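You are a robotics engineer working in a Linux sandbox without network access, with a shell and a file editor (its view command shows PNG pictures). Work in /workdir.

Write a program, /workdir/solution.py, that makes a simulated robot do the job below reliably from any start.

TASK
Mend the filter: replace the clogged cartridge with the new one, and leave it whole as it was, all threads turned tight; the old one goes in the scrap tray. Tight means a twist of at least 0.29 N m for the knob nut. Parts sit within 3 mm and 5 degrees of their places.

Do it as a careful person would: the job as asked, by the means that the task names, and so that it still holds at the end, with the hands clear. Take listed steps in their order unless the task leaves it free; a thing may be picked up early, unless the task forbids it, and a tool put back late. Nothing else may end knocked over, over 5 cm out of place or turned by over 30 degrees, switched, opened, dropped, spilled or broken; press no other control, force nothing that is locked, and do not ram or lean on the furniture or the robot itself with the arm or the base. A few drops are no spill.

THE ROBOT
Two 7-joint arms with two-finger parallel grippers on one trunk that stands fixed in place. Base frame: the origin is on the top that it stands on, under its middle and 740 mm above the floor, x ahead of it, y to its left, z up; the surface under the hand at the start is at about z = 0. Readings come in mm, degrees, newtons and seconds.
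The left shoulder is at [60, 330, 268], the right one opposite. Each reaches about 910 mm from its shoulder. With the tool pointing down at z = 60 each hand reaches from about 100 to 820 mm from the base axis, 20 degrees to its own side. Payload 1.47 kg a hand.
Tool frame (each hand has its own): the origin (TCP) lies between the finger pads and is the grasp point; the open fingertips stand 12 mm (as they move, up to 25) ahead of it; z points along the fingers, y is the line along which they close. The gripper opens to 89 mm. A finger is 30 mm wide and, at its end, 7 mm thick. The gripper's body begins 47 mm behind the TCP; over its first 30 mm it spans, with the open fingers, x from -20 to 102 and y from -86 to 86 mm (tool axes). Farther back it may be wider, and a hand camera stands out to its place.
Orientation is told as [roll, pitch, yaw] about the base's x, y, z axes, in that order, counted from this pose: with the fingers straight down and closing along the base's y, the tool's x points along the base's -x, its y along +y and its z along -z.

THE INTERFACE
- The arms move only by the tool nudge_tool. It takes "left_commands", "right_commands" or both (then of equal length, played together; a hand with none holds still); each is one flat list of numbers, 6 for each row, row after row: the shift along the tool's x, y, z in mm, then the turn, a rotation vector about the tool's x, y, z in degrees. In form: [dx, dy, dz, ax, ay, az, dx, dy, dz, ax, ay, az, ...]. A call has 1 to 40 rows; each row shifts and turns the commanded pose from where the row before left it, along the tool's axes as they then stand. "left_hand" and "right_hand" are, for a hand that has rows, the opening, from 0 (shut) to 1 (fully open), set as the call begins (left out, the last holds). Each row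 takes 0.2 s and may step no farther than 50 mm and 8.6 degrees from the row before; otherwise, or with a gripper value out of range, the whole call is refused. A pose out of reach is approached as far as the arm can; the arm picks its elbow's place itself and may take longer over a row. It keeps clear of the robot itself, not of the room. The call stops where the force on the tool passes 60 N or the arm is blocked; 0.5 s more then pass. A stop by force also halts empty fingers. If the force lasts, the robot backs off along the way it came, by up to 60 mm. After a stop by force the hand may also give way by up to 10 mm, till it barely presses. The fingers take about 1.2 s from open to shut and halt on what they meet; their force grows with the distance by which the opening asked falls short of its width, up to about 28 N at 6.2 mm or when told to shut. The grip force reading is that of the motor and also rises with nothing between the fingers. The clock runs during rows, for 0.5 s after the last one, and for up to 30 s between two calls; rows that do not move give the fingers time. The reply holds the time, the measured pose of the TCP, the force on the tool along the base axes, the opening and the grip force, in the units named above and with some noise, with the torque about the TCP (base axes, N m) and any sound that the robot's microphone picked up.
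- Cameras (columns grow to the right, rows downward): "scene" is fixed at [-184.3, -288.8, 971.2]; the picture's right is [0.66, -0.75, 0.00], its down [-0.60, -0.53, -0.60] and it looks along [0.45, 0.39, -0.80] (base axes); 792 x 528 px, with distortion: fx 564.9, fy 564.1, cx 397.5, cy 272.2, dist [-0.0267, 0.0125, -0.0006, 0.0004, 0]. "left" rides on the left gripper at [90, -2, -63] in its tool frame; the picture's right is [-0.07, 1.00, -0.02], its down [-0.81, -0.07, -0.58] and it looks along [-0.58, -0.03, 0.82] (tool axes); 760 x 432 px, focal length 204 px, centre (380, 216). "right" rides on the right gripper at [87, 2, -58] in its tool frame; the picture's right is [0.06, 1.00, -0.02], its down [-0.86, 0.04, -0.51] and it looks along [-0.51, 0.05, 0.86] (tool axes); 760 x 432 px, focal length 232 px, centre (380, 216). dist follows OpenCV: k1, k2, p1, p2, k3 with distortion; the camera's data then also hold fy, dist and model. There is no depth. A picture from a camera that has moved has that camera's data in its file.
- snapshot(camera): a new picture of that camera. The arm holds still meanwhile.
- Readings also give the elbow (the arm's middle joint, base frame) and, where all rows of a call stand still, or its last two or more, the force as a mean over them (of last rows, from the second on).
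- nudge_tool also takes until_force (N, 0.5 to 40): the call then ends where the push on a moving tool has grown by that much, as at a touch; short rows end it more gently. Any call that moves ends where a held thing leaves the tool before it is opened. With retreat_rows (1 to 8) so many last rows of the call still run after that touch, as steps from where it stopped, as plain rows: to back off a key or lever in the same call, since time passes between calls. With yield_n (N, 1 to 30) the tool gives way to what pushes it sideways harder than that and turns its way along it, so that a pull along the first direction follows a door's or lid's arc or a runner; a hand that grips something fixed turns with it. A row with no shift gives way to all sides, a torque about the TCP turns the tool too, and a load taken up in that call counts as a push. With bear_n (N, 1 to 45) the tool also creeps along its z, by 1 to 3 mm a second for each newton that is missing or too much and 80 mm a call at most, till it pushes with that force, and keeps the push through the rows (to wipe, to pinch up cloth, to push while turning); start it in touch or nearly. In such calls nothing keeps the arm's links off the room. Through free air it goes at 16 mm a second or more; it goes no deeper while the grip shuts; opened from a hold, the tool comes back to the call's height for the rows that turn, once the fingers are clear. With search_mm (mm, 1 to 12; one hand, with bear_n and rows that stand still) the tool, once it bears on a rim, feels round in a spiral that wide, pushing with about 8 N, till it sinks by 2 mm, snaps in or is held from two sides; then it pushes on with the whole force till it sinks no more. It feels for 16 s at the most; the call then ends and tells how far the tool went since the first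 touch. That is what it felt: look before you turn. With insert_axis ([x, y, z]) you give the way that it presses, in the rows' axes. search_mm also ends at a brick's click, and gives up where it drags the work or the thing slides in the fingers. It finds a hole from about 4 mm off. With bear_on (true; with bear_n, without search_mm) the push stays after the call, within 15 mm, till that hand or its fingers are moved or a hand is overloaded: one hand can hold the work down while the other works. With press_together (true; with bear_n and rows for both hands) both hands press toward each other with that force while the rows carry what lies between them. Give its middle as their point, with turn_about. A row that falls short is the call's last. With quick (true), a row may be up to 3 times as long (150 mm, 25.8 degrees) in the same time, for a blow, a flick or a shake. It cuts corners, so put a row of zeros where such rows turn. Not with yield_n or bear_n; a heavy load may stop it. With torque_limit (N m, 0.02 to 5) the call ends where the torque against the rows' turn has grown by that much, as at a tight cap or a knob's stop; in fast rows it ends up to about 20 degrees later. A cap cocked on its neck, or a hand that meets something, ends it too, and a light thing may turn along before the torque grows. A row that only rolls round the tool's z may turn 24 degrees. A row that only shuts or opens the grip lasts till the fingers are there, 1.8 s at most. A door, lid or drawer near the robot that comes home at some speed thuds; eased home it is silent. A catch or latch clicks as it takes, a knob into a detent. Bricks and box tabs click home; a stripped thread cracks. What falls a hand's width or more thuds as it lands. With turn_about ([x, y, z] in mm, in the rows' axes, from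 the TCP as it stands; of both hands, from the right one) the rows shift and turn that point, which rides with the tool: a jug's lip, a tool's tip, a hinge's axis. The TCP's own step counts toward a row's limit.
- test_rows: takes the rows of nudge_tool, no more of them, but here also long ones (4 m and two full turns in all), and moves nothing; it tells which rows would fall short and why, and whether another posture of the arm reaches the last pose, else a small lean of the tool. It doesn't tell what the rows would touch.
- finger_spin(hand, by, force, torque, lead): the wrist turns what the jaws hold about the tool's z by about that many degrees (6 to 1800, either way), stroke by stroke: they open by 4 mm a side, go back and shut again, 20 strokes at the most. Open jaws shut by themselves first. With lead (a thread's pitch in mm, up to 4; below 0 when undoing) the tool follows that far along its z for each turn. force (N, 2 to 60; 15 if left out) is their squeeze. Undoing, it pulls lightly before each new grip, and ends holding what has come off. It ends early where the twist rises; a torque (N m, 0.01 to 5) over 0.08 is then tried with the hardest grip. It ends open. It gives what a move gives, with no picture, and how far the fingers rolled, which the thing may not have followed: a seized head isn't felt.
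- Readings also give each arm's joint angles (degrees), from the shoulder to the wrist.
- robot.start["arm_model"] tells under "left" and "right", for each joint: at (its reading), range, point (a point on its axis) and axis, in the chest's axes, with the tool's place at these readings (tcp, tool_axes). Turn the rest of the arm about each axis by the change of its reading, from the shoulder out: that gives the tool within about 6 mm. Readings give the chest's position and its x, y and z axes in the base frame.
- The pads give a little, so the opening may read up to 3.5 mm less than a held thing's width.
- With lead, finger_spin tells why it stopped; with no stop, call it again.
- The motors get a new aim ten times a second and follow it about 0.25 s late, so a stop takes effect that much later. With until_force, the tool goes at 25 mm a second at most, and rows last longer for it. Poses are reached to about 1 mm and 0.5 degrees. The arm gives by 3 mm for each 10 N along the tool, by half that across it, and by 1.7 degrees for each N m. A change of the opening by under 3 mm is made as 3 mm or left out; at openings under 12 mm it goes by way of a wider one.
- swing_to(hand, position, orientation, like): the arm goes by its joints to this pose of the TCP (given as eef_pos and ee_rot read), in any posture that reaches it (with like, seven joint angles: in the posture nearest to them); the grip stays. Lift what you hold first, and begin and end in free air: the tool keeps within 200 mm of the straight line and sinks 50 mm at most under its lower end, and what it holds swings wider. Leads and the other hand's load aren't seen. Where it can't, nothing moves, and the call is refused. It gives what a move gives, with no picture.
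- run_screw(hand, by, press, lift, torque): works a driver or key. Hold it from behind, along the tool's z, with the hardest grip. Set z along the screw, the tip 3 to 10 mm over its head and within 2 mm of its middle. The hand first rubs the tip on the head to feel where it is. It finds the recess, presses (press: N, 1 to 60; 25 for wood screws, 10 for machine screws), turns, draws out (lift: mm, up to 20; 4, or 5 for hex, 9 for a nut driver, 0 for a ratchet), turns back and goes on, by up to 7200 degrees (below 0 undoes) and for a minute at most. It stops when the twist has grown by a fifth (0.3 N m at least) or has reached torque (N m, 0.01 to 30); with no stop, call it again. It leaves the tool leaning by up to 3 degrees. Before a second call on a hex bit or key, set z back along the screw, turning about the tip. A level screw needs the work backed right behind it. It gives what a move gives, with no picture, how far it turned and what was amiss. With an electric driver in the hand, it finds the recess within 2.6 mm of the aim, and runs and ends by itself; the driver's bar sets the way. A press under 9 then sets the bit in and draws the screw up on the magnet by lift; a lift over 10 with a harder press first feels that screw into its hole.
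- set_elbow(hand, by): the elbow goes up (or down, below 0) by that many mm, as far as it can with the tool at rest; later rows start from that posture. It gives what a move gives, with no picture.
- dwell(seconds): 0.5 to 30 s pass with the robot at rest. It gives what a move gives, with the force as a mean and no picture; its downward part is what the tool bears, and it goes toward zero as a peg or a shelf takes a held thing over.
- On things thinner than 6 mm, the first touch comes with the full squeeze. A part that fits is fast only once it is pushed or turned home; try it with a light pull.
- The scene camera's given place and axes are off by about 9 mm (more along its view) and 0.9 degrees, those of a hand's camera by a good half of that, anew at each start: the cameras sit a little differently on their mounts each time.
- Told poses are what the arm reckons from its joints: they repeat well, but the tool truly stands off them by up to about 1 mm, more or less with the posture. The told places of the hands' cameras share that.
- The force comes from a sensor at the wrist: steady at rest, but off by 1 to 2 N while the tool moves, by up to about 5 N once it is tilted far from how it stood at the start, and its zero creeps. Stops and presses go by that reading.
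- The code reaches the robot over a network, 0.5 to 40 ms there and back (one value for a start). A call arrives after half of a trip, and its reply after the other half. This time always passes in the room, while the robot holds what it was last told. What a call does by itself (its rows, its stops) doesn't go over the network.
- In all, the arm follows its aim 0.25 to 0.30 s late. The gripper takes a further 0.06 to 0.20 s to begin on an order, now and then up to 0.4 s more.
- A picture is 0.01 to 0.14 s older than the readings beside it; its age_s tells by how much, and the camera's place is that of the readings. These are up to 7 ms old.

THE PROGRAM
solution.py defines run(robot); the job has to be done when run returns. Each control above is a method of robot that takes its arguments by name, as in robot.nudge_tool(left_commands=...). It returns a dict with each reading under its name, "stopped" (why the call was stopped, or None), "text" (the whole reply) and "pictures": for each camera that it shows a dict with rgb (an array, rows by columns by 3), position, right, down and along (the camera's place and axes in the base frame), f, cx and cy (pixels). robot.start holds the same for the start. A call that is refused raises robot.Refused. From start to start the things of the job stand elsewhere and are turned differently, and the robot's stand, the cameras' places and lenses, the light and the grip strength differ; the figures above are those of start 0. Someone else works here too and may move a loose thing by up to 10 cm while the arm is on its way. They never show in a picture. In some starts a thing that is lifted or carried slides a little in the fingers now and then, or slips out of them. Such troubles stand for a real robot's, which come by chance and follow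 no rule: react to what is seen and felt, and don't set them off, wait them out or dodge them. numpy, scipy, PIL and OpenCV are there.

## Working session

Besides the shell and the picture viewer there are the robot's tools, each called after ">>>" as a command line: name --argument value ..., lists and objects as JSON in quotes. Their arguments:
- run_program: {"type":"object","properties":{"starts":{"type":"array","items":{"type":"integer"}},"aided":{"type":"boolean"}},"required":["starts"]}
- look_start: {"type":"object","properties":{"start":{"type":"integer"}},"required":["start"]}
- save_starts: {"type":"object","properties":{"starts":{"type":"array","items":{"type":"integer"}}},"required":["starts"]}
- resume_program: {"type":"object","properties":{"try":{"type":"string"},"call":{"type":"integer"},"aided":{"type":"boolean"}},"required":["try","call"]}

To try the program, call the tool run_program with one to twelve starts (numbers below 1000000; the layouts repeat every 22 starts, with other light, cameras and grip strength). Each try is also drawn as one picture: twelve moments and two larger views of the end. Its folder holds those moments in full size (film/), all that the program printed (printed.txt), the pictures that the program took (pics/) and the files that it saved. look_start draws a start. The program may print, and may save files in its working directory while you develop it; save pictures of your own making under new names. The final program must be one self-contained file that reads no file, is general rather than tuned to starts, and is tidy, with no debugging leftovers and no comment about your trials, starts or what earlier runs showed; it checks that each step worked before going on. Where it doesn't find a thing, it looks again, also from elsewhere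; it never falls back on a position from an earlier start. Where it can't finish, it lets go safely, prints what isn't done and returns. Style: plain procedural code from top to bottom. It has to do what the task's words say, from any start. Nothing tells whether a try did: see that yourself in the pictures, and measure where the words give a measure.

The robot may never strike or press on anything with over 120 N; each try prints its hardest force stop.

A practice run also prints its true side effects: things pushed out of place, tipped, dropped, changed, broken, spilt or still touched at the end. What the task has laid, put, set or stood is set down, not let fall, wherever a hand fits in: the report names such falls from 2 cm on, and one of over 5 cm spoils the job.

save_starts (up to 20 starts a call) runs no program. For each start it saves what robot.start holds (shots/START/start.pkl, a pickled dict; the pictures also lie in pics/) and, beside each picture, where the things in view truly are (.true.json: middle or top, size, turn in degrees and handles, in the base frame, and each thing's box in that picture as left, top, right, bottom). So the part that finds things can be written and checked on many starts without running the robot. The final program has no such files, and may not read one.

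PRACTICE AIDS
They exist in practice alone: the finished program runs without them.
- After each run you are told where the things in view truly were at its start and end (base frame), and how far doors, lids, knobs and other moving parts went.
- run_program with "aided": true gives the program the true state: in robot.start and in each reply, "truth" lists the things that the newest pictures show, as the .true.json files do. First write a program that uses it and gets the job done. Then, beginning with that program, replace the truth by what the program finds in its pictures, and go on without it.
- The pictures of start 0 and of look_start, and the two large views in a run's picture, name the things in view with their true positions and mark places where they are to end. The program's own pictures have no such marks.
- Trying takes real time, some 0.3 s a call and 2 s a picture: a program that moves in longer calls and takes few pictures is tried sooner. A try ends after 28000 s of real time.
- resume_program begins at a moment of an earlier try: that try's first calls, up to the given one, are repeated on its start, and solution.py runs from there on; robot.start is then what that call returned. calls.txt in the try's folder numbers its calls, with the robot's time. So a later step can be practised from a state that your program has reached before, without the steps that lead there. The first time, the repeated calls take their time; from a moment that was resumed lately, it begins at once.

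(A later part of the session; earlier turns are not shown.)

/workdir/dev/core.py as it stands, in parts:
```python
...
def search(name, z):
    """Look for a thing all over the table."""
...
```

```bash
cd /workdir; tail -16 runs/033_start1002/calls.txt | tr '\n' ';'; cat > solution.py <<'E'
import numpy as np
def run(robot):
    def rel(r):
        t=r.get('truth') or []; t=t['things'] if isinstance(t,dict) else t
        y={o['name']:o.get('yaw') for o in t}
        return '%d/%d'%(y.get('knob nut'),y.get('filter housing'))
    T=lambda r:'%.2f'%r['right_wrist_torque'][2]
    r=robot.nudge_tool(right_commands=[0]*6,right_hand=0); print('shut',rel(r),T(r))
    for i in range(16):
        r=robot.nudge_tool(right_commands=[0,0,0,0,0,0.5]*2,bear_n=6)
        line=[rel(r),'%.1f'%r['right_ee_rot'][2],T(r),'dwell']
        for k in range(4): line.append(T(robot.dwell(seconds=0.5)))
        r=robot.dwell(seconds=2); line+=['long',T(r),'Fz %.1f'%r['right_ft_force'][2]]
        print(*line)
    print(r['text'][-700:])
E
python3 - <<'E'
import glob,re
for d in sorted(glob.glob('/workdir/runs/02[236]*/log.txt')+glob.glob('/workdir/runs/031*/log.txt')):
    L=open(d).read().split('\n')
    for i,l in enumerate(L):
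        if l.startswith('< tighten'):
            j=i-1; T=[]
            while "{'bear_n': 6}" in L[j] or 'MOVED' in L[j]:
                if 'MOVED' not in L[j]: T.insert(0,round(100*float(re.search(r'Tz(-?[\d.]+)',L[j])[1])))
                j-=1
            print(d[-10:-8],*T,end=' | ')
E
```

```text
234 367.5 s nudge_tool;235 369.8 s nudge_tool;236 370.8 s nudge_tool;237 371.8 s nudge_tool;238 372.7 s nudge_tool;239 373.7 s nudge_tool;240 374.7 s nudge_tool;241 375.7 s nudge_tool;242 376.6 s nudge_tool;243 377.6 s nudge_tool;244 378.8 s nudge_tool;245 378.8 s snapshot;246 380.1 s nudge_tool;247 381.1 s nudge_tool;248 381.1 s snapshot;249 383.1 s nudge_tool;37 31 32 11 51 20 47 65 | 38 13 31 41 22 42 49 37 61 | 38 54 23 74 47 | 39 27 29 36 39 42 44 53 | 40 44 46 53 63 | 41 32 -20 23 43 7 5 60 70 72 | 42 35 33 34 40 50 60 | 43 36 13 48 56 63 | 44 30 24 8 12 39 48 35 59 | 45 22 33 42 45 48 51 | 46 34 41 49 57 | 47 32 36 43 45 48 | 48 31 26 29 38 46 50 57 | 49 17 32 36 46 43 51 | 50 26 28 35 45 40 57 | 51 32 28 14 44 43 63 66 | 52 11 4 29 35 41 35 31 35 46 59 | 53 11 22 37 28 40 42 57 46 | 54 30 33 38 48 50 | 55 47 44 53 55 | 56 17 23 26 45 50 55 | 57 3 5 4 3 3 3 4 4 4 4 | 57 35 35 47 46 55 | 58 40 28 25 52 53 41 | 59 46 55 57 60 | 60 22 37 45 43 54 | 61 30 26 20 36 26 45 63 62 | 63 28 35 38 44 47 53 | 64 -5 -17 44 42 55 59 | 65 28 15 40 39 43 52 | 66 36 1 3 56 62 72 | 67 11 10 26 45 48 27 36 59 67 | 68 35 42 45 47 31 39 48 66 | 69 3 10 37 38 41 21 54 60 | 70 16 22 12 33 41 36 51 55 | 71 31 20 45 54 44 55 | 72 36 27 41 52 66 | 73 37 23 51 42 48 75 | 74 14 29 31 38 43 47 47 | 75 29 17 41 47 50 55 | 77 34 27 29 38 50 60 | 78 7 19 45 52 53 48 | 79 21 16 47 43 61 66 | 80 43 50 57 51 | 81 30 48 51 52 | 82 10 42 34 48 57 | 83 20 35 41 49 43 59 | 84 33 31 45 46 43 63 | 
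```

>>> resume_program --try "033_start1002" --call 245 --aided true

```text
start 1002: the program ran to its end; ended at 503 s after 97 calls; force stops 0; side effects: rf cover is still touched; rf knob is still touched; picture: runs/037_start1002/film.png
truly, at the start (base frame, mm): filter housing middle [222.0, -39.0, 69.0], turned -76.0 degrees; new cartridge middle [294.0, 302.0, 34.0], turned -24.0 degrees; filter cover middle [222.0, -39.0, 98.0], turned -76.0 degrees; knob nut middle [222.0, -39.0, 145.0], turned 8.0 degrees; clogged cartridge middle [222.0, -39.0, 59.0], turned -76.0 degrees; tray top [266.0, -310.0, -5.0], turned -93.0 degrees; leaflet middle [554.0, 230.0, 124.0], turned -70.0 degrees; scrap tray middle [266.0, -310.0, 8.0], turned -93.0 degrees
truly, at the end (base frame, mm): filter housing middle [223.0, -39.0, 69.0], turned -76.0 degrees; new cartridge middle [223.0, -39.0, 59.0], turned -33.0 degrees; filter cover middle [223.0, -39.0, 98.0], turned -76.0 degrees; knob nut middle [223.0, -39.0, 143.0], turned -2.0 degrees; clogged cartridge middle [267.0, -310.0, 38.0], turned -131.0 degrees; scrap tray middle [266.0, -310.0, 8.0], turned -93.0 degrees; leaflet middle [554.0, 230.0, 124.0], turned -70.0 degrees
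shut 2/-76 -0.22
2/-76 175.1 0.30 dwell 0.33 0.24 0.20 0.04 long -0.17 Fz 7.1
2/-76 174.1 0.16 dwell 0.15 -0.03 0.02 0.08 long 0.13 Fz 1.4
2/-76 173.1 0.51 dwell 0.12 0.10 0.06 -0.05 long -0.11 Fz 1.4
1/-76 172.1 0.23 dwell 0.00 0.03 0.28 -0.01 long -0.12 Fz 6.1
1/-76 171.2 0.24 dwell 0.39 0.15 -0.06 0.00 long 0.22 Fz 0.8
1/-76 170.2 0.52 dwell 0.14 -0.02 0.27 0.27 long 0.08 Fz 2.3
1/-76 169.2 0.37 dwell 0.28 0.34 0.25 0.17 long 0.22 Fz 0.7
0/-76 168.2 0.39 dwell 0.23 0.33 0.23 0.06 long 0.04 Fz 4.3
0/-76 167.3 0.51 dwell 0.34 0.21 0.07 -0.02 long -0.14 Fz 7.3
0/-76 166.2 0.26 dwell 0.08 0.21 0.05 -0.07 long 0.10 Fz 2.5
0/-76 165.1 0.51 dwell 0.21 -0.01 0.18 0.11 long 0.13 Fz 0.6
-1/-76 164.0 0.30 dwell 0.12 -0.03 -0.09 -0.09 long 0.05 Fz 0.6
-1/-76 163.0 0.32 dwell 0.08 0.01 0.25 0.13 long -0.02 Fz 7.8
-1/-76 162.2 0.36 dwell 0.29 0.24 0.22 0.19 long 0.08 Fz 7.3
-2/-76 161.2 0.46 dwell 0.23 0.18 -0.04 0.14 long -0.08 Fz 3.9
-2/-76 160.0 0.25 dwell 0.14 0.06 0.14 0.04 long 0.12 Fz 4.4
t_ee_rot: [0.1, 0.1, -57.9]
left_ft_force: [-0.7, 0.7, 0.2]
left_mean force: [-0.69, 0.67, 0.19]
left_wrist_torque: [-0.09, -0.11, -0.01]
left_opening: 88.8
left_finger_force: 0.0
left_joint angles: [-118.7, 23.0, -4.2, 73.3, 1.7, 83.8, -0.6]
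left_elbow: [-20.8, 471.2, 517.0]
right_eef_pos: [221.5, -39.3, 136.2]
right_ee_rot: [0.2, 0.0, 159.5]
right_ft_force: [-0.1, 0.2, 4.4]
right_mean force: [-0.89, -1.48, 6.34]
right_wrist_torque: [0.03, -0.03, 0.12]
right_opening: 42.0
right_finger_force: 26.1
right_joint angles: [63.1, -18.9, -2.1, 152.2, -1.0, 46.8, 82.2]
right_elbow: [41.1, -371.2, 562.0]
chest position: [0.0, 0.0, 267.9]
chest axes: [[1.0, 0.0, 0.0], [0.0, 1.0, 0.0], [0.0, 0.0, 1.0]]
```

```bash
cd /workdir; cp solution.py dev/tight_test.py; cp dev/core.py solution.py
```

```text
(no output)
```

```bash
cd /workdir; cmp solution.py dev/core.py; grep -n "TIGHT_AIM\|^def " dev/core.py
```

```text
39:TIGHT, TIGHT_AIM = 0.29, 0.43
58:def size(name, what):
62:def apart(a, b):
66:def on_filter(name):
70:def in_tray(name):
74:def stack_under_nut():
82:def axes(heading, lean):
86:def direction(tilt, yaw):
90:def azimuth(point):
94:def tool():
99:def here():
104:def twist_of(pose):
109:def at_height(pose, z):
113:def path(poses, step, turn_step):
124:def rows_through(poses, step, turn_step):
134:def nudge(rows, opening=None, **options):
153:def jaws(opening):
157:def move(pose, step=45, opening=None):
167:def feel(pose, step=4, force=4):
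172:def approach(pose):
177:def safe_height():
183:def over(pose, lift=0):
190:def rise():
195:def travel(pose, opening=None):
207:def swing(hand, pose, like):
218:def in_reach(poses):
226:def posts(skip=None):
236:def clearance(points, obstacles):
241:def room(pose, obstacles, load=None):
254:def stance(point, anchor, leans, skip=None, twist=0, lift=0, margins=(5,), headings=None, later=()):
276:def stance_at(name, point, anchor, leans, **options):
284:def free_spots(name):
300:def look():
304:def camera(picture, fix):
310:def project(picture, points, fix):
316:def colours(picture, points):
324:def sheet(centre, half, step):
330:def along_ray(picture, point, z):
336:def ring(image, radius):
342:def likeness(name, view, mm):
358:def outline(picture, radius, guess, reach):
386:def find_tray(picture, guess, half):
403:def find(picture, name, guess, half):
429:def height_of(name, guess, slack):
444:def look_down_on(point, height=0, twist=0):
456:def sweep():
463:def search(name, z):
472:def locate(name):
486:def map_leaflet(pictures):
506:def clear_arms():
520:def survey():
537:def solve_sights(sights, touched):
551:def calibrate():
580:def close_in(name, pose, above):
593:def grip(name, leans=LEANS, twist=0):
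612:def release():
621:def check_standing(name):
632:def set_down(spots, floor, later=()):
648:def park():
654:def take_upright(name):
662:def lower_over_rod(seat):
682:def stroke_range():
692:def roll_to(twist, lead=0.0, **options):
699:def regrip_nut(twist):
708:def pull_off():
718:def unscrew():
733:def tighten():
736:    while len(twists) < 4 or len(twists) < 10 and np.mean(twists[-4:]) < TIGHT_AIM:
742:def screw_down():
757:def edge_map(picture, name):
772:def visible_edges(name, axis, sight):
789:def foot_height(name, tilt):
795:def fit_body(name, views, place, step):
817:def vacant(place, name):
823:def likely_places(name):
844:def find_fallen(name):
862:def turning_grip(name, waist, tilt, yaw):
883:def grip_fallen(name, pose):
899:def drag_out(name, waist):
912:def turn_over(name, waist, tilt, yaw):
925:def reset_arm():
932:def find_over_rod(name):
943:def find_again(name):
963:def measure_filter():
977:def remove_nut():
986:def remove_cover():
994:def scrap_old():
1005:def fit_new():
1014:def fit_cover():
1023:def fit_nut():
1042:def empty_hand():
1052:def recover():
1060:def attempt(step):
1073:def withdraw():
1079:def let_go():
1085:def run(robot):
```

```bash
cd /workdir; sed -n 1,560p dev/core.py
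```

```text
"""Mend the filter: swap its clogged cartridge for the new one and close it up tight.

The right hand works and looks; the left one stands aside. Lengths are mm, angles degrees.
A pose is [x, y, z, heading, lean]: the heading is the side on which the hand's camera sits,
and the lean tips the fingers toward that side about their closing line, which stays level.
"""
from types import SimpleNamespace

import cv2
import numpy as np
from scipy import ndimage
from scipy.optimize import least_squares
from scipy.spatial.transform import Rotation

NUT, COVER, OLD, NEW = "knob nut", "cover", "clogged cartridge", "new cartridge"
CUP, ROD, TRAY = "housing", "rod", "scrap tray"

# Sizes at scale 1. `edge` and `near_edge` are the radii of the round edges on top by which a thing is measured
# from above and from close by (below 0: read from outside, as a hole's); `fitted` is that top's height over
# the table in the whole filter. The jaws take a standing part where it has its `width`, with the TCP so far
# `above` its top, and a fallen one at its `waist`, with the TCP so far `behind` its axis.
CARTRIDGE = dict(height=88, radius=27, edge=27, near_edge=-13, fitted=114, width=54, above=5, waist=44, behind=10)
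SHAPES = {
    NUT: dict(height=24, radius=22, edge=-3.8, near_edge=-3.8, fitted=169, width=44, above=5, waist=18, behind=19),
    COVER: dict(height=69, radius=42, edge=16, near_edge=16, fitted=145, width=32, above=9, waist=28, behind=8),
    OLD: CARTRIDGE,
    NEW: CARTRIDGE,
    CUP: dict(radius=42, edge=38, fitted=76),
    ROD: dict(radius=4, edge=-4, fitted=160),
    TRAY: dict(height=35, radius=105),
}
# Each part as a stack of cylinders (radius, foot, top), and the tilts at which it can come to rest.
CAPPED_TUBE = [(27, 0, 7), (26, 7, 81), (27, 81, 88), (13, 0, 88)]
BODIES = {NUT: [(8, 0, 12), (20.5, 12, 24), (3.8, 0, 24)], COVER: [(41.5, 0, 6), (38, 6, 45), (16, 45, 69)],
          OLD: CAPPED_TUBE, NEW: CAPPED_TUBE}
RESTS = {NUT: (0, 90, 38, 180), COVER: (0, 95, 137, 180), OLD: (0, 90), NEW: (0, 90)}
PLATE_RADIUS, TRAY_FLOOR, FINGERTIP = 115, 4, 25
PITCH, THREAD_LENGTH, MOST_TURNING = 1.25, 9.5, 3600
TIGHT, TIGHT_AIM = 0.29, 0.43

SHOULDER, LEFT_SHOULDER = np.array([60.0, -330.0]), np.array([60.0, 330.0])
# Upright cylinders (x, y, radius, top): both arms' bases, the trunk, and the wall behind the table.
FIXED_POSTS = [(*SHOULDER, 80, 380), (*LEFT_SHOULDER, 80, 380), (0, 0, 60, 600), (20690, 0, 20000, 2000)]
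DOWN = np.diag([-1.0, 1.0, -1.0])
UP = np.array([0.0, 0.0, 1.0])
LEANS = (0, 15, -15, 25, -25, 35, -35, 45, 55)
SURVEY = np.array([(280, -190, 400, 0, 10), (260, 130, 400, 0, 12), (400, -20, 400, 30, 25),
                   (300, 200, 360, 60, 25), (340, -330, 380, -20, 10)], float)
WORKING_POSTURE = [32, -46, 0, 129, -5, 88, 32]

job = SimpleNamespace()


class Trouble(Exception):
    """A step did not go as it should."""


def size(name, what):
    return SHAPES[name][what] * job.scale


def apart(a, b):
    return float(np.hypot(a[0] - b[0], a[1] - b[1]))


def on_filter(name):
    return apart(job.top[name], job.top[CUP]) < 35


def in_tray(name):
    return cv2.pointPolygonTest(job.tray_corners, (job.top[name] - job.top[TRAY])[:2].tolist(), True) > 15


def stack_under_nut():
    """Note the places of the whole filter's parts from that of its knob."""
    for name in (COVER, OLD, CUP, ROD):
        job.top[name] = job.top[NUT] - (size(NUT, "fitted") - size(name, "fitted")) * UP


# ---------------------------------------------------------------- moving

def axes(heading, lean):
    return Rotation.from_euler("ZY", [heading, -lean], degrees=True).as_matrix() @ np.diag([1.0, -1.0, -1.0])


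def direction(tilt, yaw):
    return Rotation.from_euler("ZY", [yaw, tilt], degrees=True).apply(UP)


def azimuth(point):
    return np.degrees(np.arctan2(point[1] - SHOULDER[1], point[0] - SHOULDER[0]))


def tool():
    turn = Rotation.from_euler("xyz", job.reading["right_ee_rot"], degrees=True).as_matrix()
    return np.array(job.reading["right_eef_pos"], float), turn @ DOWN


def here():
    place, turn = tool()
    return np.r_[place, np.degrees(np.arctan2([turn[0, 1], turn[2, 0]], [-turn[1, 1], -turn[2, 2]]))]


def twist_of(pose):
    """A pose's heading counted from the arm's own; the last joint takes it up."""
    return (pose[3] - azimuth(pose) + 180) % 360 - 180


def at_height(pose, z):
    return np.r_[pose[:2], z, pose[3:]]


def path(poses, step, turn_step):
    """Poses in small steps from the present one through the given ones, on arcs round the shoulder."""
    stops = [np.array([apart(p, SHOULDER), azimuth(p), p[2], twist_of(p), p[4]]) for p in [here(), *poses]]
    for a, b in zip(stops, stops[1:]):
        d = b - a
        length = np.linalg.norm([d[0], np.radians(d[1]) * max(a[0], b[0]), d[2]])
        count = int(max(length / step, np.hypot(d[1] + d[3], d[4]) / turn_step)) + 1
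        for reach, angle, z, twist, lean in np.linspace(a, b, count + 1)[1:]:
            yield np.r_[SHOULDER + reach * direction(90, angle)[:2], z, angle + twist, lean]


def rows_through(poses, step, turn_step):
    place, turn = tool()
    rows = []
    for pose in path(poses, step, turn_step):
        to, turned = pose[:3], axes(*pose[3:])
        rows.append(np.r_[turn.T @ (to - place), Rotation.from_matrix(turn.T @ turned).as_rotvec(degrees=True)])
        place, turn = to, turned
    return rows


def nudge(rows, opening=None, **options):
    """Play rows with the right hand; returns why they were stopped, or None."""
    if opening is not None:
        options["right_hand"] = min(1.0, float(opening) / 89)
    for first in range(0, len(rows), 40):
        commands = [float(v) for v in np.ravel(rows[first:first + 40])]
        job.reading = job.robot.nudge_tool(right_commands=commands, **options)
        stopped = job.reading["stopped"]
        if stopped and "left the tool" in stopped:
            job.reading = job.robot.dwell(seconds=1.5)  # the fingers take a moment to shut on nothing
        if job.held and job.reading["right_opening"] < size(job.held, "width") - 8:
            job.lost, job.held = job.held, None
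            job.top[job.lost] = np.r_[here()[:2], job.table + size(job.lost, "height")]
            raise Trouble(f"the {job.lost} slipped out of the fingers")
        if stopped:
            return stopped
    return None


def jaws(opening):
    nudge(np.zeros((1, 6)), opening)


def move(pose, step=45, opening=None):
    for _ in range(2):
        stopped = nudge(rows_through([pose], step, 7.5), opening)
        if stopped:
            raise Trouble(f"the hand was {stopped}")
        if np.linalg.norm(here()[:3] - pose[:3]) < 8:
            return
    raise Trouble("the hand did not get where it should")


def feel(pose, step=4, force=4):
    """Move slowly toward a pose; tells whether something was touched on the way."""
    return bool(nudge(rows_through([pose], step, 4), until_force=force))


def approach(pose):
    """Move through what should be free air; tells whether something was in the way."""
    return feel(pose, step=20, force=8)


def safe_height():
    """The TCP's height at which the fingers and their load pass over the filter."""
    hang = size(job.held, "height") + job.offset[2] if job.held else 25
    return job.table + size(NUT, "fitted") + hang + 15


def over(pose, lift=0):
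    """A pose raised to the safe height, and drawn back where the left arm's shoulder overhangs it."""
    away = pose[:2] - LEFT_SHOULDER
    spread = 1 if CUP in job.top and apart(pose, job.top[CUP]) < 20 else max(1, 205 / np.linalg.norm(away))
    return np.r_[LEFT_SHOULDER + spread * away, max(pose[2], safe_height() + lift), pose[3:]]


def rise():
    if here()[2] < safe_height() - 3:
        move(over(here()), step=20 if job.held else 35)


def travel(pose, opening=None):
    """Go up, then across to above a pose; where the leaflet is in the way, go over it."""
    rise()
    for lift in range(0, 121, 30):
        way = [over(here(), lift), over(pose, lift)]
        crossing = [p for p in path(way, 20, 10) if p[2] > safe_height() + lift - 1]
        if all(room(p, job.leaflet, job.held) > 5 for p in crossing):
            break
    for stop in [*way, over(pose)] if lift else [over(pose)]:
        move(stop, opening=opening)


def swing(hand, pose, like):
    angles = Rotation.from_matrix(axes(*pose[3:]) @ DOWN).as_euler("xyz", degrees=True)
    try:
        job.reading = job.robot.swing_to(hand=hand, position=list(pose[:3]), orientation=angles.tolist(), like=like)
    except job.robot.Refused:
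        return False
    return not job.reading["stopped"]


# ---------------------------------------------------------------- choosing poses

def in_reach(poses):
    try:
        reply = job.robot.test_rows(right_commands=np.ravel(rows_through(poses, 120, 30)).tolist())
    except job.robot.Refused:
        return False
    return "fall short" not in reply["text"]


def posts(skip=None):
    """All that stands on the table, as upright cylinders: x, y, radius, top."""
    things = [(*top[:2], size(name, "radius"), top[2]) for name, top in job.top.items()
              if name not in (skip, job.held, TRAY)]
    if TRAY in job.top:
        rim = np.linspace(job.tray_corners, np.roll(job.tray_corners, 1, axis=0), 15).reshape(-1, 2)
        things += [(*job.top[TRAY][:2] + point, 3, job.top[TRAY][2]) for point in rim]
    return np.vstack([FIXED_POSTS, *things, job.leaflet])


def clearance(points, obstacles):
    """How far points lie from the nearest of the obstacles, seen from above."""
    return (np.linalg.norm(points[..., None, :2] - obstacles[:, :2], axis=-1) - obstacles[:, 2]).min(axis=-1)


def room(pose, obstacles, load=None):
    """The least distance between the hand with its load, taken as a set of balls, and the obstacles."""
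    balls = np.array([(0, 42, 8, 15), (0, 52, -20, 20), (0, 65, -65, 22), (82, 25, -70, 24),
                      (0, 0, -120, 50), (0, 0, -190, 50), (0, 0, -260, 55)], float)
    balls = np.vstack([balls, balls[:4] * [1, -1, 1, 1]])
    if load:
        balls = np.vstack([balls, [0, 0, size(load, "height") - 15, size(load, "radius") + 5]])
    centres = pose[:3] + balls[:, :3] @ axes(*pose[3:]).T
    beside = np.linalg.norm(centres[:, None, :2] - obstacles[:, :2], axis=2) - obstacles[:, 2]
    above = centres[:, 2:] - obstacles[:, 3]
    return (np.hypot(np.maximum(beside, 0), np.maximum(above, 0)) - balls[:, 3:]).min(initial=np.inf)


def stance(point, anchor, leans, skip=None, twist=0, lift=0, margins=(5,), headings=None, later=()):
    """A pose in reach and with room round the hand that brings `anchor` (tool axes) to a point, or None.

    The first margin and lean that work are taken, with a twist near the given one. The thing `skip` is no
    obstacle. The hand must be able to take the leans `later` there too, and to go `lift` over its safe height.
    """
    obstacles = posts(skip)
    for margin in margins:
        for lean in leans:
            choices = []
            for heading in headings or azimuth(point) + np.arange(-135, 136, 15):
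                poses = [np.r_[point - axes(heading, lean) @ anchor, heading, each] for each in (lean, *later)]
                gap = min(room(pose, obstacles) for pose in poses)
                if gap > margin and abs(twist_of(poses[0])) < 150:
                    choices.append((abs(twist_of(poses[0]) - twist) / 20 - min(gap, 20), poses))
            for _, (pose, *others) in sorted(choices, key=lambda choice: choice[0]):
                way_in = [over(here()), over(pose), at_height(pose, pose[2] + 35), pose, *others]
                if in_reach([*way_in, over(way_in[-1], lift)]):
                    return pose
    return None


def stance_at(name, point, anchor, leans, **options):
    """As `stance`, for work on a thing, where a tight place has to do."""
    pose = stance(point, anchor, leans, name, margins=(5, -10, -25), **options)
    if pose is None:
        raise Trouble(f"the hand cannot get at the {name}")
    return pose


def free_spots(name):
    """Bare places on the table for a thing, best first: roomy, handy and near the filter."""
    spots = np.mgrid[150:520:15, -480:300:15].reshape(2, -1).T.astype(float)
    floors = [(*job.top[CUP][:2], PLATE_RADIUS * job.scale, 0), (*job.top[TRAY][:2], size(TRAY, "radius"), 0)]
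    gap = clearance(spots, np.vstack([posts(name), floors]))
    reach = np.linalg.norm(spots - SHOULDER, axis=1)
    cost = np.linalg.norm(spots - job.top[CUP][:2], axis=1) - 6 * np.minimum(gap, 95)
    usable = (gap > size(name, "radius") + 15) & (reach > 290) & (reach < 600)
    while usable.any():
        best = spots[usable][cost[usable].argmin()]
        usable &= np.linalg.norm(spots - best, axis=1) > 70
        yield best


# ---------------------------------------------------------------- seeing

def look():
    return job.robot.snapshot(camera="right")["pictures"]["right"]


def camera(picture, fix):
    """A picture's true viewpoint and axes, given how the camera sits askew on its bracket."""
    told = np.array([picture["right"], picture["down"], picture["along"]]).T
    return picture["position"] + told @ fix[:3], told @ Rotation.from_rotvec(fix[3:], degrees=True).as_matrix()


def project(picture, points, fix):
    eye, turn = camera(picture, fix)
    seen = (points - eye) @ turn
    return seen[..., :2] / np.maximum(seen[..., 2:], 1) * picture["f"] + [picture["cx"], picture["cy"]]


def colours(picture, points):
    """The logarithm of the colours at a sheet of points; NaN outside the picture."""
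    pixels = project(picture, points, job.fix).astype(np.float32)
    rgb = cv2.remap(picture["rgb"].astype(np.float32), pixels[..., 0], pixels[..., 1], cv2.INTER_LINEAR,
                    borderValue=(np.nan,) * 3)
    return np.log(rgb + 10)


def sheet(centre, half, step):
    """A level square of points."""
    ticks = np.arange(-half, half + step / 2, step)
    return np.stack(np.broadcast_arrays(centre[0] + ticks[:, None], centre[1] + ticks, centre[2]), axis=-1)


def along_ray(picture, point, z):
    """Where the line of sight to a point crosses the height z."""
    eye = camera(picture, job.fix)[0]
    return eye + (point - eye) * (z - eye[2]) / (point[2] - eye[2])


def ring(image, radius):
    """For each pixel, the sorted values on a circle round it."""
    shifts = [np.float32([[1, 0, radius * np.cos(a)], [0, 1, radius * np.sin(a)]]) for a in np.arange(16) * np.pi / 8]
    return np.sort([cv2.warpAffine(image, s, image.shape[::-1], borderMode=cv2.BORDER_REPLICATE) for s in shifts], 0)


def likeness(name, view, mm):
    """How much each pixel of a view from above looks like the middle of a thing; mm is pixels per mm."""
    red, green, blue = (np.ascontiguousarray(view[..., k]) for k in range(3))
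    if name == NUT:
        orange = ring(red - (green + blue) / 2, 12 * mm)[0]
        return np.minimum(3 * orange - 0.9, ring(red, 9 * mm)[0] - ring(red, 1.5 * mm)[8])
    if name == COVER:
        shade = view.max(axis=2)
        return ring(blue, 23 * mm)[4] - np.maximum(ring(shade, 12 * mm)[13], ring(shade, 8 * mm)[11])
    if name == CUP:
        return ring(blue - red, 35 * mm)[3] - ring(blue - red, 42 * mm)[11]
    tint = view.min(axis=2) if name == NEW else 2 * green - blue
    band = ring(tint, 19.5 * mm)[1]
    return np.minimum(2 * (band - ring(tint, 34 * mm)[8]), band - ring(tint, 7 * mm)[6])


def outline(picture, radius, guess, reach):
    """Fit a level round edge near a guess; returns its middle and how clearly it shows."""
    angles = np.arange(60) * np.pi / 30
    spokes = np.c_[np.cos(angles), np.sin(angles), 0 * angles]
    sight = guess - camera(picture, job.fix)[0]
    if abs(radius) > 10 and np.hypot(*sight[:2]) > 0.2 * abs(sight[2]):
        spokes = spokes[radius * spokes @ sight > 0]  # from the side, one half merges with the wall under it
    middle = np.array(guess, float)
    for span in (reach, 3):
        ticks = np.maximum(abs(radius) + np.sign(radius) * np.arange(-span, span, 0.1), 0)
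        profiles = colours(picture, middle + spokes[:, None] * ticks[:, None])
        profiles = np.maximum(profiles, profiles.max(axis=2, keepdims=True) - 1)  # a faint channel is mostly noise
        seen = np.isfinite(profiles).all(axis=(1, 2))
        if seen.mean() < 0.6:
            return middle, 0
        own = np.median(profiles[seen, len(ticks) // 2 - 25], axis=0)
        change = np.tanh(np.linalg.norm(profiles[seen] - own, axis=2) / 1.5)
        slope = ndimage.gaussian_filter1d(change, 5, axis=1, order=1, mode="nearest")
        points = (middle + spokes[seen] * ticks[slope.argmax(axis=1), None])[:, :2]
        fit = least_squares(lambda v: np.r_[np.linalg.norm(points - v[:2], axis=1) - abs(radius) - v[2], [v[2]] * 6],
                            [*middle[:2], 0], loss="soft_l1", f_scale=0.3)
        middle[:2] = fit.x[:2]
    on_edge = np.abs(fit.fun[:-6]) < 0.9
    if on_edge.sum() < len(spokes) / 2 or abs(fit.x[2]) > 1.5 + abs(radius) / 20:
        return middle, 0
    return middle, 10 * slope.max(axis=1)[on_edge].sum() / len(spokes)


def find_tray(picture, guess, half):
    """The middle of the red tray's rim, or None; notes its corners."""
    points = sheet(guess, half, 2)
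    view = colours(picture, points)
    red = ndimage.binary_opening(view[..., 0] - view[..., 1:].max(axis=2) > 0.45, iterations=2)
    if NUT in job.top:
        red &= np.linalg.norm(points - along_ray(picture, job.top[NUT] - 12 * UP, guess[2]), axis=2) > 45
    labels, count = ndimage.label(red)
    if count:
        patch = points[labels == np.bincount(labels[red]).argmax()]
        middle, sides, angle = cv2.minAreaRect(patch[:, :2].astype(np.float32))
        if min(sides) > 95 and 130 < max(sides) < 230:
            job.tray_corners = cv2.boxPoints(((0, 0), sides, angle))
            return np.r_[middle, guess[2]]
    return None


def find(picture, name, guess, half):
    """The middle of a thing's top, sought at the height of the guess and within `half` of it, or None."""
    if name == TRAY:
        return find_tray(picture, guess, half + 100)
    step = 1.0 if half < 200 else 2.0
    points = sheet(guess, half + 40, step)
    view = colours(picture, points)
    seen = np.isfinite(view[..., 0])
    if not seen.any():
        return None
    view[~seen] = np.median(view[seen], axis=0)
    score = likeness(name, view, job.scale / step)
    for other in (NUT, COVER, OLD, NEW):
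        if other in job.top and other not in (name, job.held) and name != CUP and apart(job.top[other], guess) > 25:
            score[np.linalg.norm(points - along_ray(picture, job.top[other], guess[2]), axis=2) < 20] = 0
    for _ in range(3):
        best = np.unravel_index(score.argmax(), score.shape)
        if score[best] < (0.55 if name in (NEW, COVER) else 0.35):
            break
        middle, clarity = outline(picture, size(name, "edge"), points[best], 3 if name == NUT else 6)
        if clarity:
            return middle
        score[np.linalg.norm(points - points[best], axis=2) < 15] = 0
    return None


def height_of(name, guess, slack):
    """The height of a part's top, from a slanted look; None if it is not within `slack` over or under the guess."""
    picture, z = look(), guess[2]
    for shifts in (np.arange(-slack, slack + 1, 2), [0]):
        fits = [outline(picture, size(name, "near_edge"), at_height(guess, z + shift), 3.5) for shift in shifts]
        seen, clarity = max(fits, key=lambda fit: fit[1])
        levels = seen[2] + np.arange(-9, 9, 0.1)
        misses = [apart(guess, along_ray(picture, seen, level)) for level in levels]
        best = np.argmin(np.hypot(misses, 0.1 * (levels - guess[2])))
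        if clarity < 0.14 or misses[best] > 2.5:
            return None
        z = levels[best]
    return z if abs(z - guess[2]) <= slack else None


def look_down_on(point, height=0, twist=0):
    """A picture from straight above a point, where an error in its height does not matter, or from near there."""
    for back in (0, 80, 160):
        eye = np.r_[point[:2] + (SHOULDER - point[:2]) * back / 700, max(point[2] + height, safe_height() + 75)]
        for lean in (8, 25, 40):
            pose = stance(eye + (lean - 8) * UP, job.eye, [lean], twist=twist)
            if pose is not None:
                travel(pose)
                return look()
    raise Trouble(f"the hand cannot look down on {np.round(point).tolist()}")


def sweep():
    """Pictures of the whole table from high up."""
    for pose in SURVEY:
        travel(pose)
        yield look()


def search(name, z):
    """Look for a thing all over the table."""
    for picture in sweep():
        found = find(picture, name, np.array([330, 0, z]), 480)
        if found is not None:
            return found
    raise Trouble(f"the {name} is not to be seen")


def locate(name):
    """Measure where a thing is now, with all that it is stacked with; returns the picture that shows it."""
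    together = [other for other in job.top if other != job.held and on_filter(other)] if on_filter(name) else [name]
    guess = job.top[name]
    for _ in range(4):
        picture = look_down_on(guess)
        found = find(picture, name, guess, 130)
        if found is not None and apart(found, guess) < 15:
            job.top.update({other: at_height(found, job.top[other][2]) for other in together})
            return picture
        guess = search(name, guess[2]) if found is None else found
    raise Trouble(f"the {name} cannot be measured from above")


def map_leaflet(pictures):
    """The leaflet as posts: it rises backward from a long, straight, pale edge on the table."""
    pivot = np.array([450, 200, job.table])
    best, leaflet = 0.08, np.empty((0, 4))
    for angle in np.arange(-40, 41, 2):
        turn = Rotation.from_euler("z", angle, degrees=True).as_matrix()
        points = pivot + sheet(np.zeros(3), 500, 5)[50:150] @ turn.T
        pale = np.fmin.reduce([colours(picture, points).min(axis=2) for picture in pictures])
        step = np.fmax(pale[5:-1], pale[6:]) - np.fmax(pale[:-6], pale[2:-4])
        edge = ndimage.uniform_filter1d(np.nan_to_num(step).clip(0, 0.35), 84, axis=1, mode="constant")
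        if edge.max() > best:
            best, foot = edge.max(), points[4:][np.unravel_index(edge.argmax(), edge.shape)]
            back, side = np.mgrid[0:211:15, -225:226:15].reshape(2, -1)
            places = foot[:2] + np.c_[back, side] @ turn[:2, :2].T
            leaflet = np.c_[places, np.full(len(back), 10), job.table + np.minimum(1.6 * back, 270)]
    return leaflet


# ---------------------------------------------------------------- getting ready

def clear_arms():
    """stand the left arm aside and ready the right one"""
    rows = {f"{hand}_commands": [0, 0, -max(0, 390 - job.reading[f"{hand}_eef_pos"][2]) / 8, 0, 0, 0] * 8
            for hand in ("left", "right")}
    job.reading = job.robot.nudge_tool(left_hand=1, right_hand=1, **rows)
    for _ in range(2):
        swing("left", (430, 330, 390, 0, 0), [0, -20, 0, 112, 0, 88, 0])
        swing("left", (0, 690, 390, 100, 0), [-100, -20, 0, 112, 0, 88, 0])
        aside = swing("left", (-250, 830, 310, 122, 0), [-122, 21, 0, 74, 0, 85, 0])
        if swing("right", SURVEY[0], WORKING_POSTURE) and aside:
            return
    raise Trouble("the arms cannot take their working postures")


def survey():
    """Find the filter, the new cartridge, the tray and the leaflet roughly."""
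    job.top, job.survey = {}, list(sweep())
    for name, height in ((NUT, "fitted"), (NEW, "height"), (TRAY, "height")):
        for picture in job.survey:
            found = find(picture, name, np.array([300, 0, job.table + size(name, height)]), 420)
            if found is not None:
                job.top[name] = found
                break
        else:
            raise Trouble(f"the {name} is not to be seen")
    stack_under_nut()
    place, turn = tool()
    job.eye = turn.T @ (job.survey[-1]["position"] - place)
    job.leaflet = map_leaflet(job.survey[:3])


def solve_sights(sights, touched):
    """The camera's true seat and the knob's place that fit the sights best; tells whether they do fit."""
    def errors(v):
        misses = [project(picture, v[6:], v[:6]) - pixel for picture, pixel in sights]
        return np.concatenate([*misses, v[:3] / 10, v[3:6], [0 if touched is None else 2 * (v[8] - touched)]])

    fit = least_squares(errors, np.r_[job.fix, job.top[NUT]])
    if len(sights) < 4 or np.abs(fit.fun[:-7]).max() > 2.5:
        return False
    job.fix, job.top[NUT] = fit.x[:6], fit.x[6:]
    stack_under_nut()
    return True


def calibrate():
    """See the knob from several sides and touch it, to learn its place, its colour and the camera's seat."""
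    locate(NUT)
    sights = []
    for height, twist in ((260, 0), (120, 90), (None, 90), (120, -90), (None, -90)):
        if height:
            picture = look_down_on(job.top[NUT], height, twist)
        else:
            travel(stance_at(NUT, job.top[NUT], 45 * UP, [0], twist=twist))
            picture = look()
```

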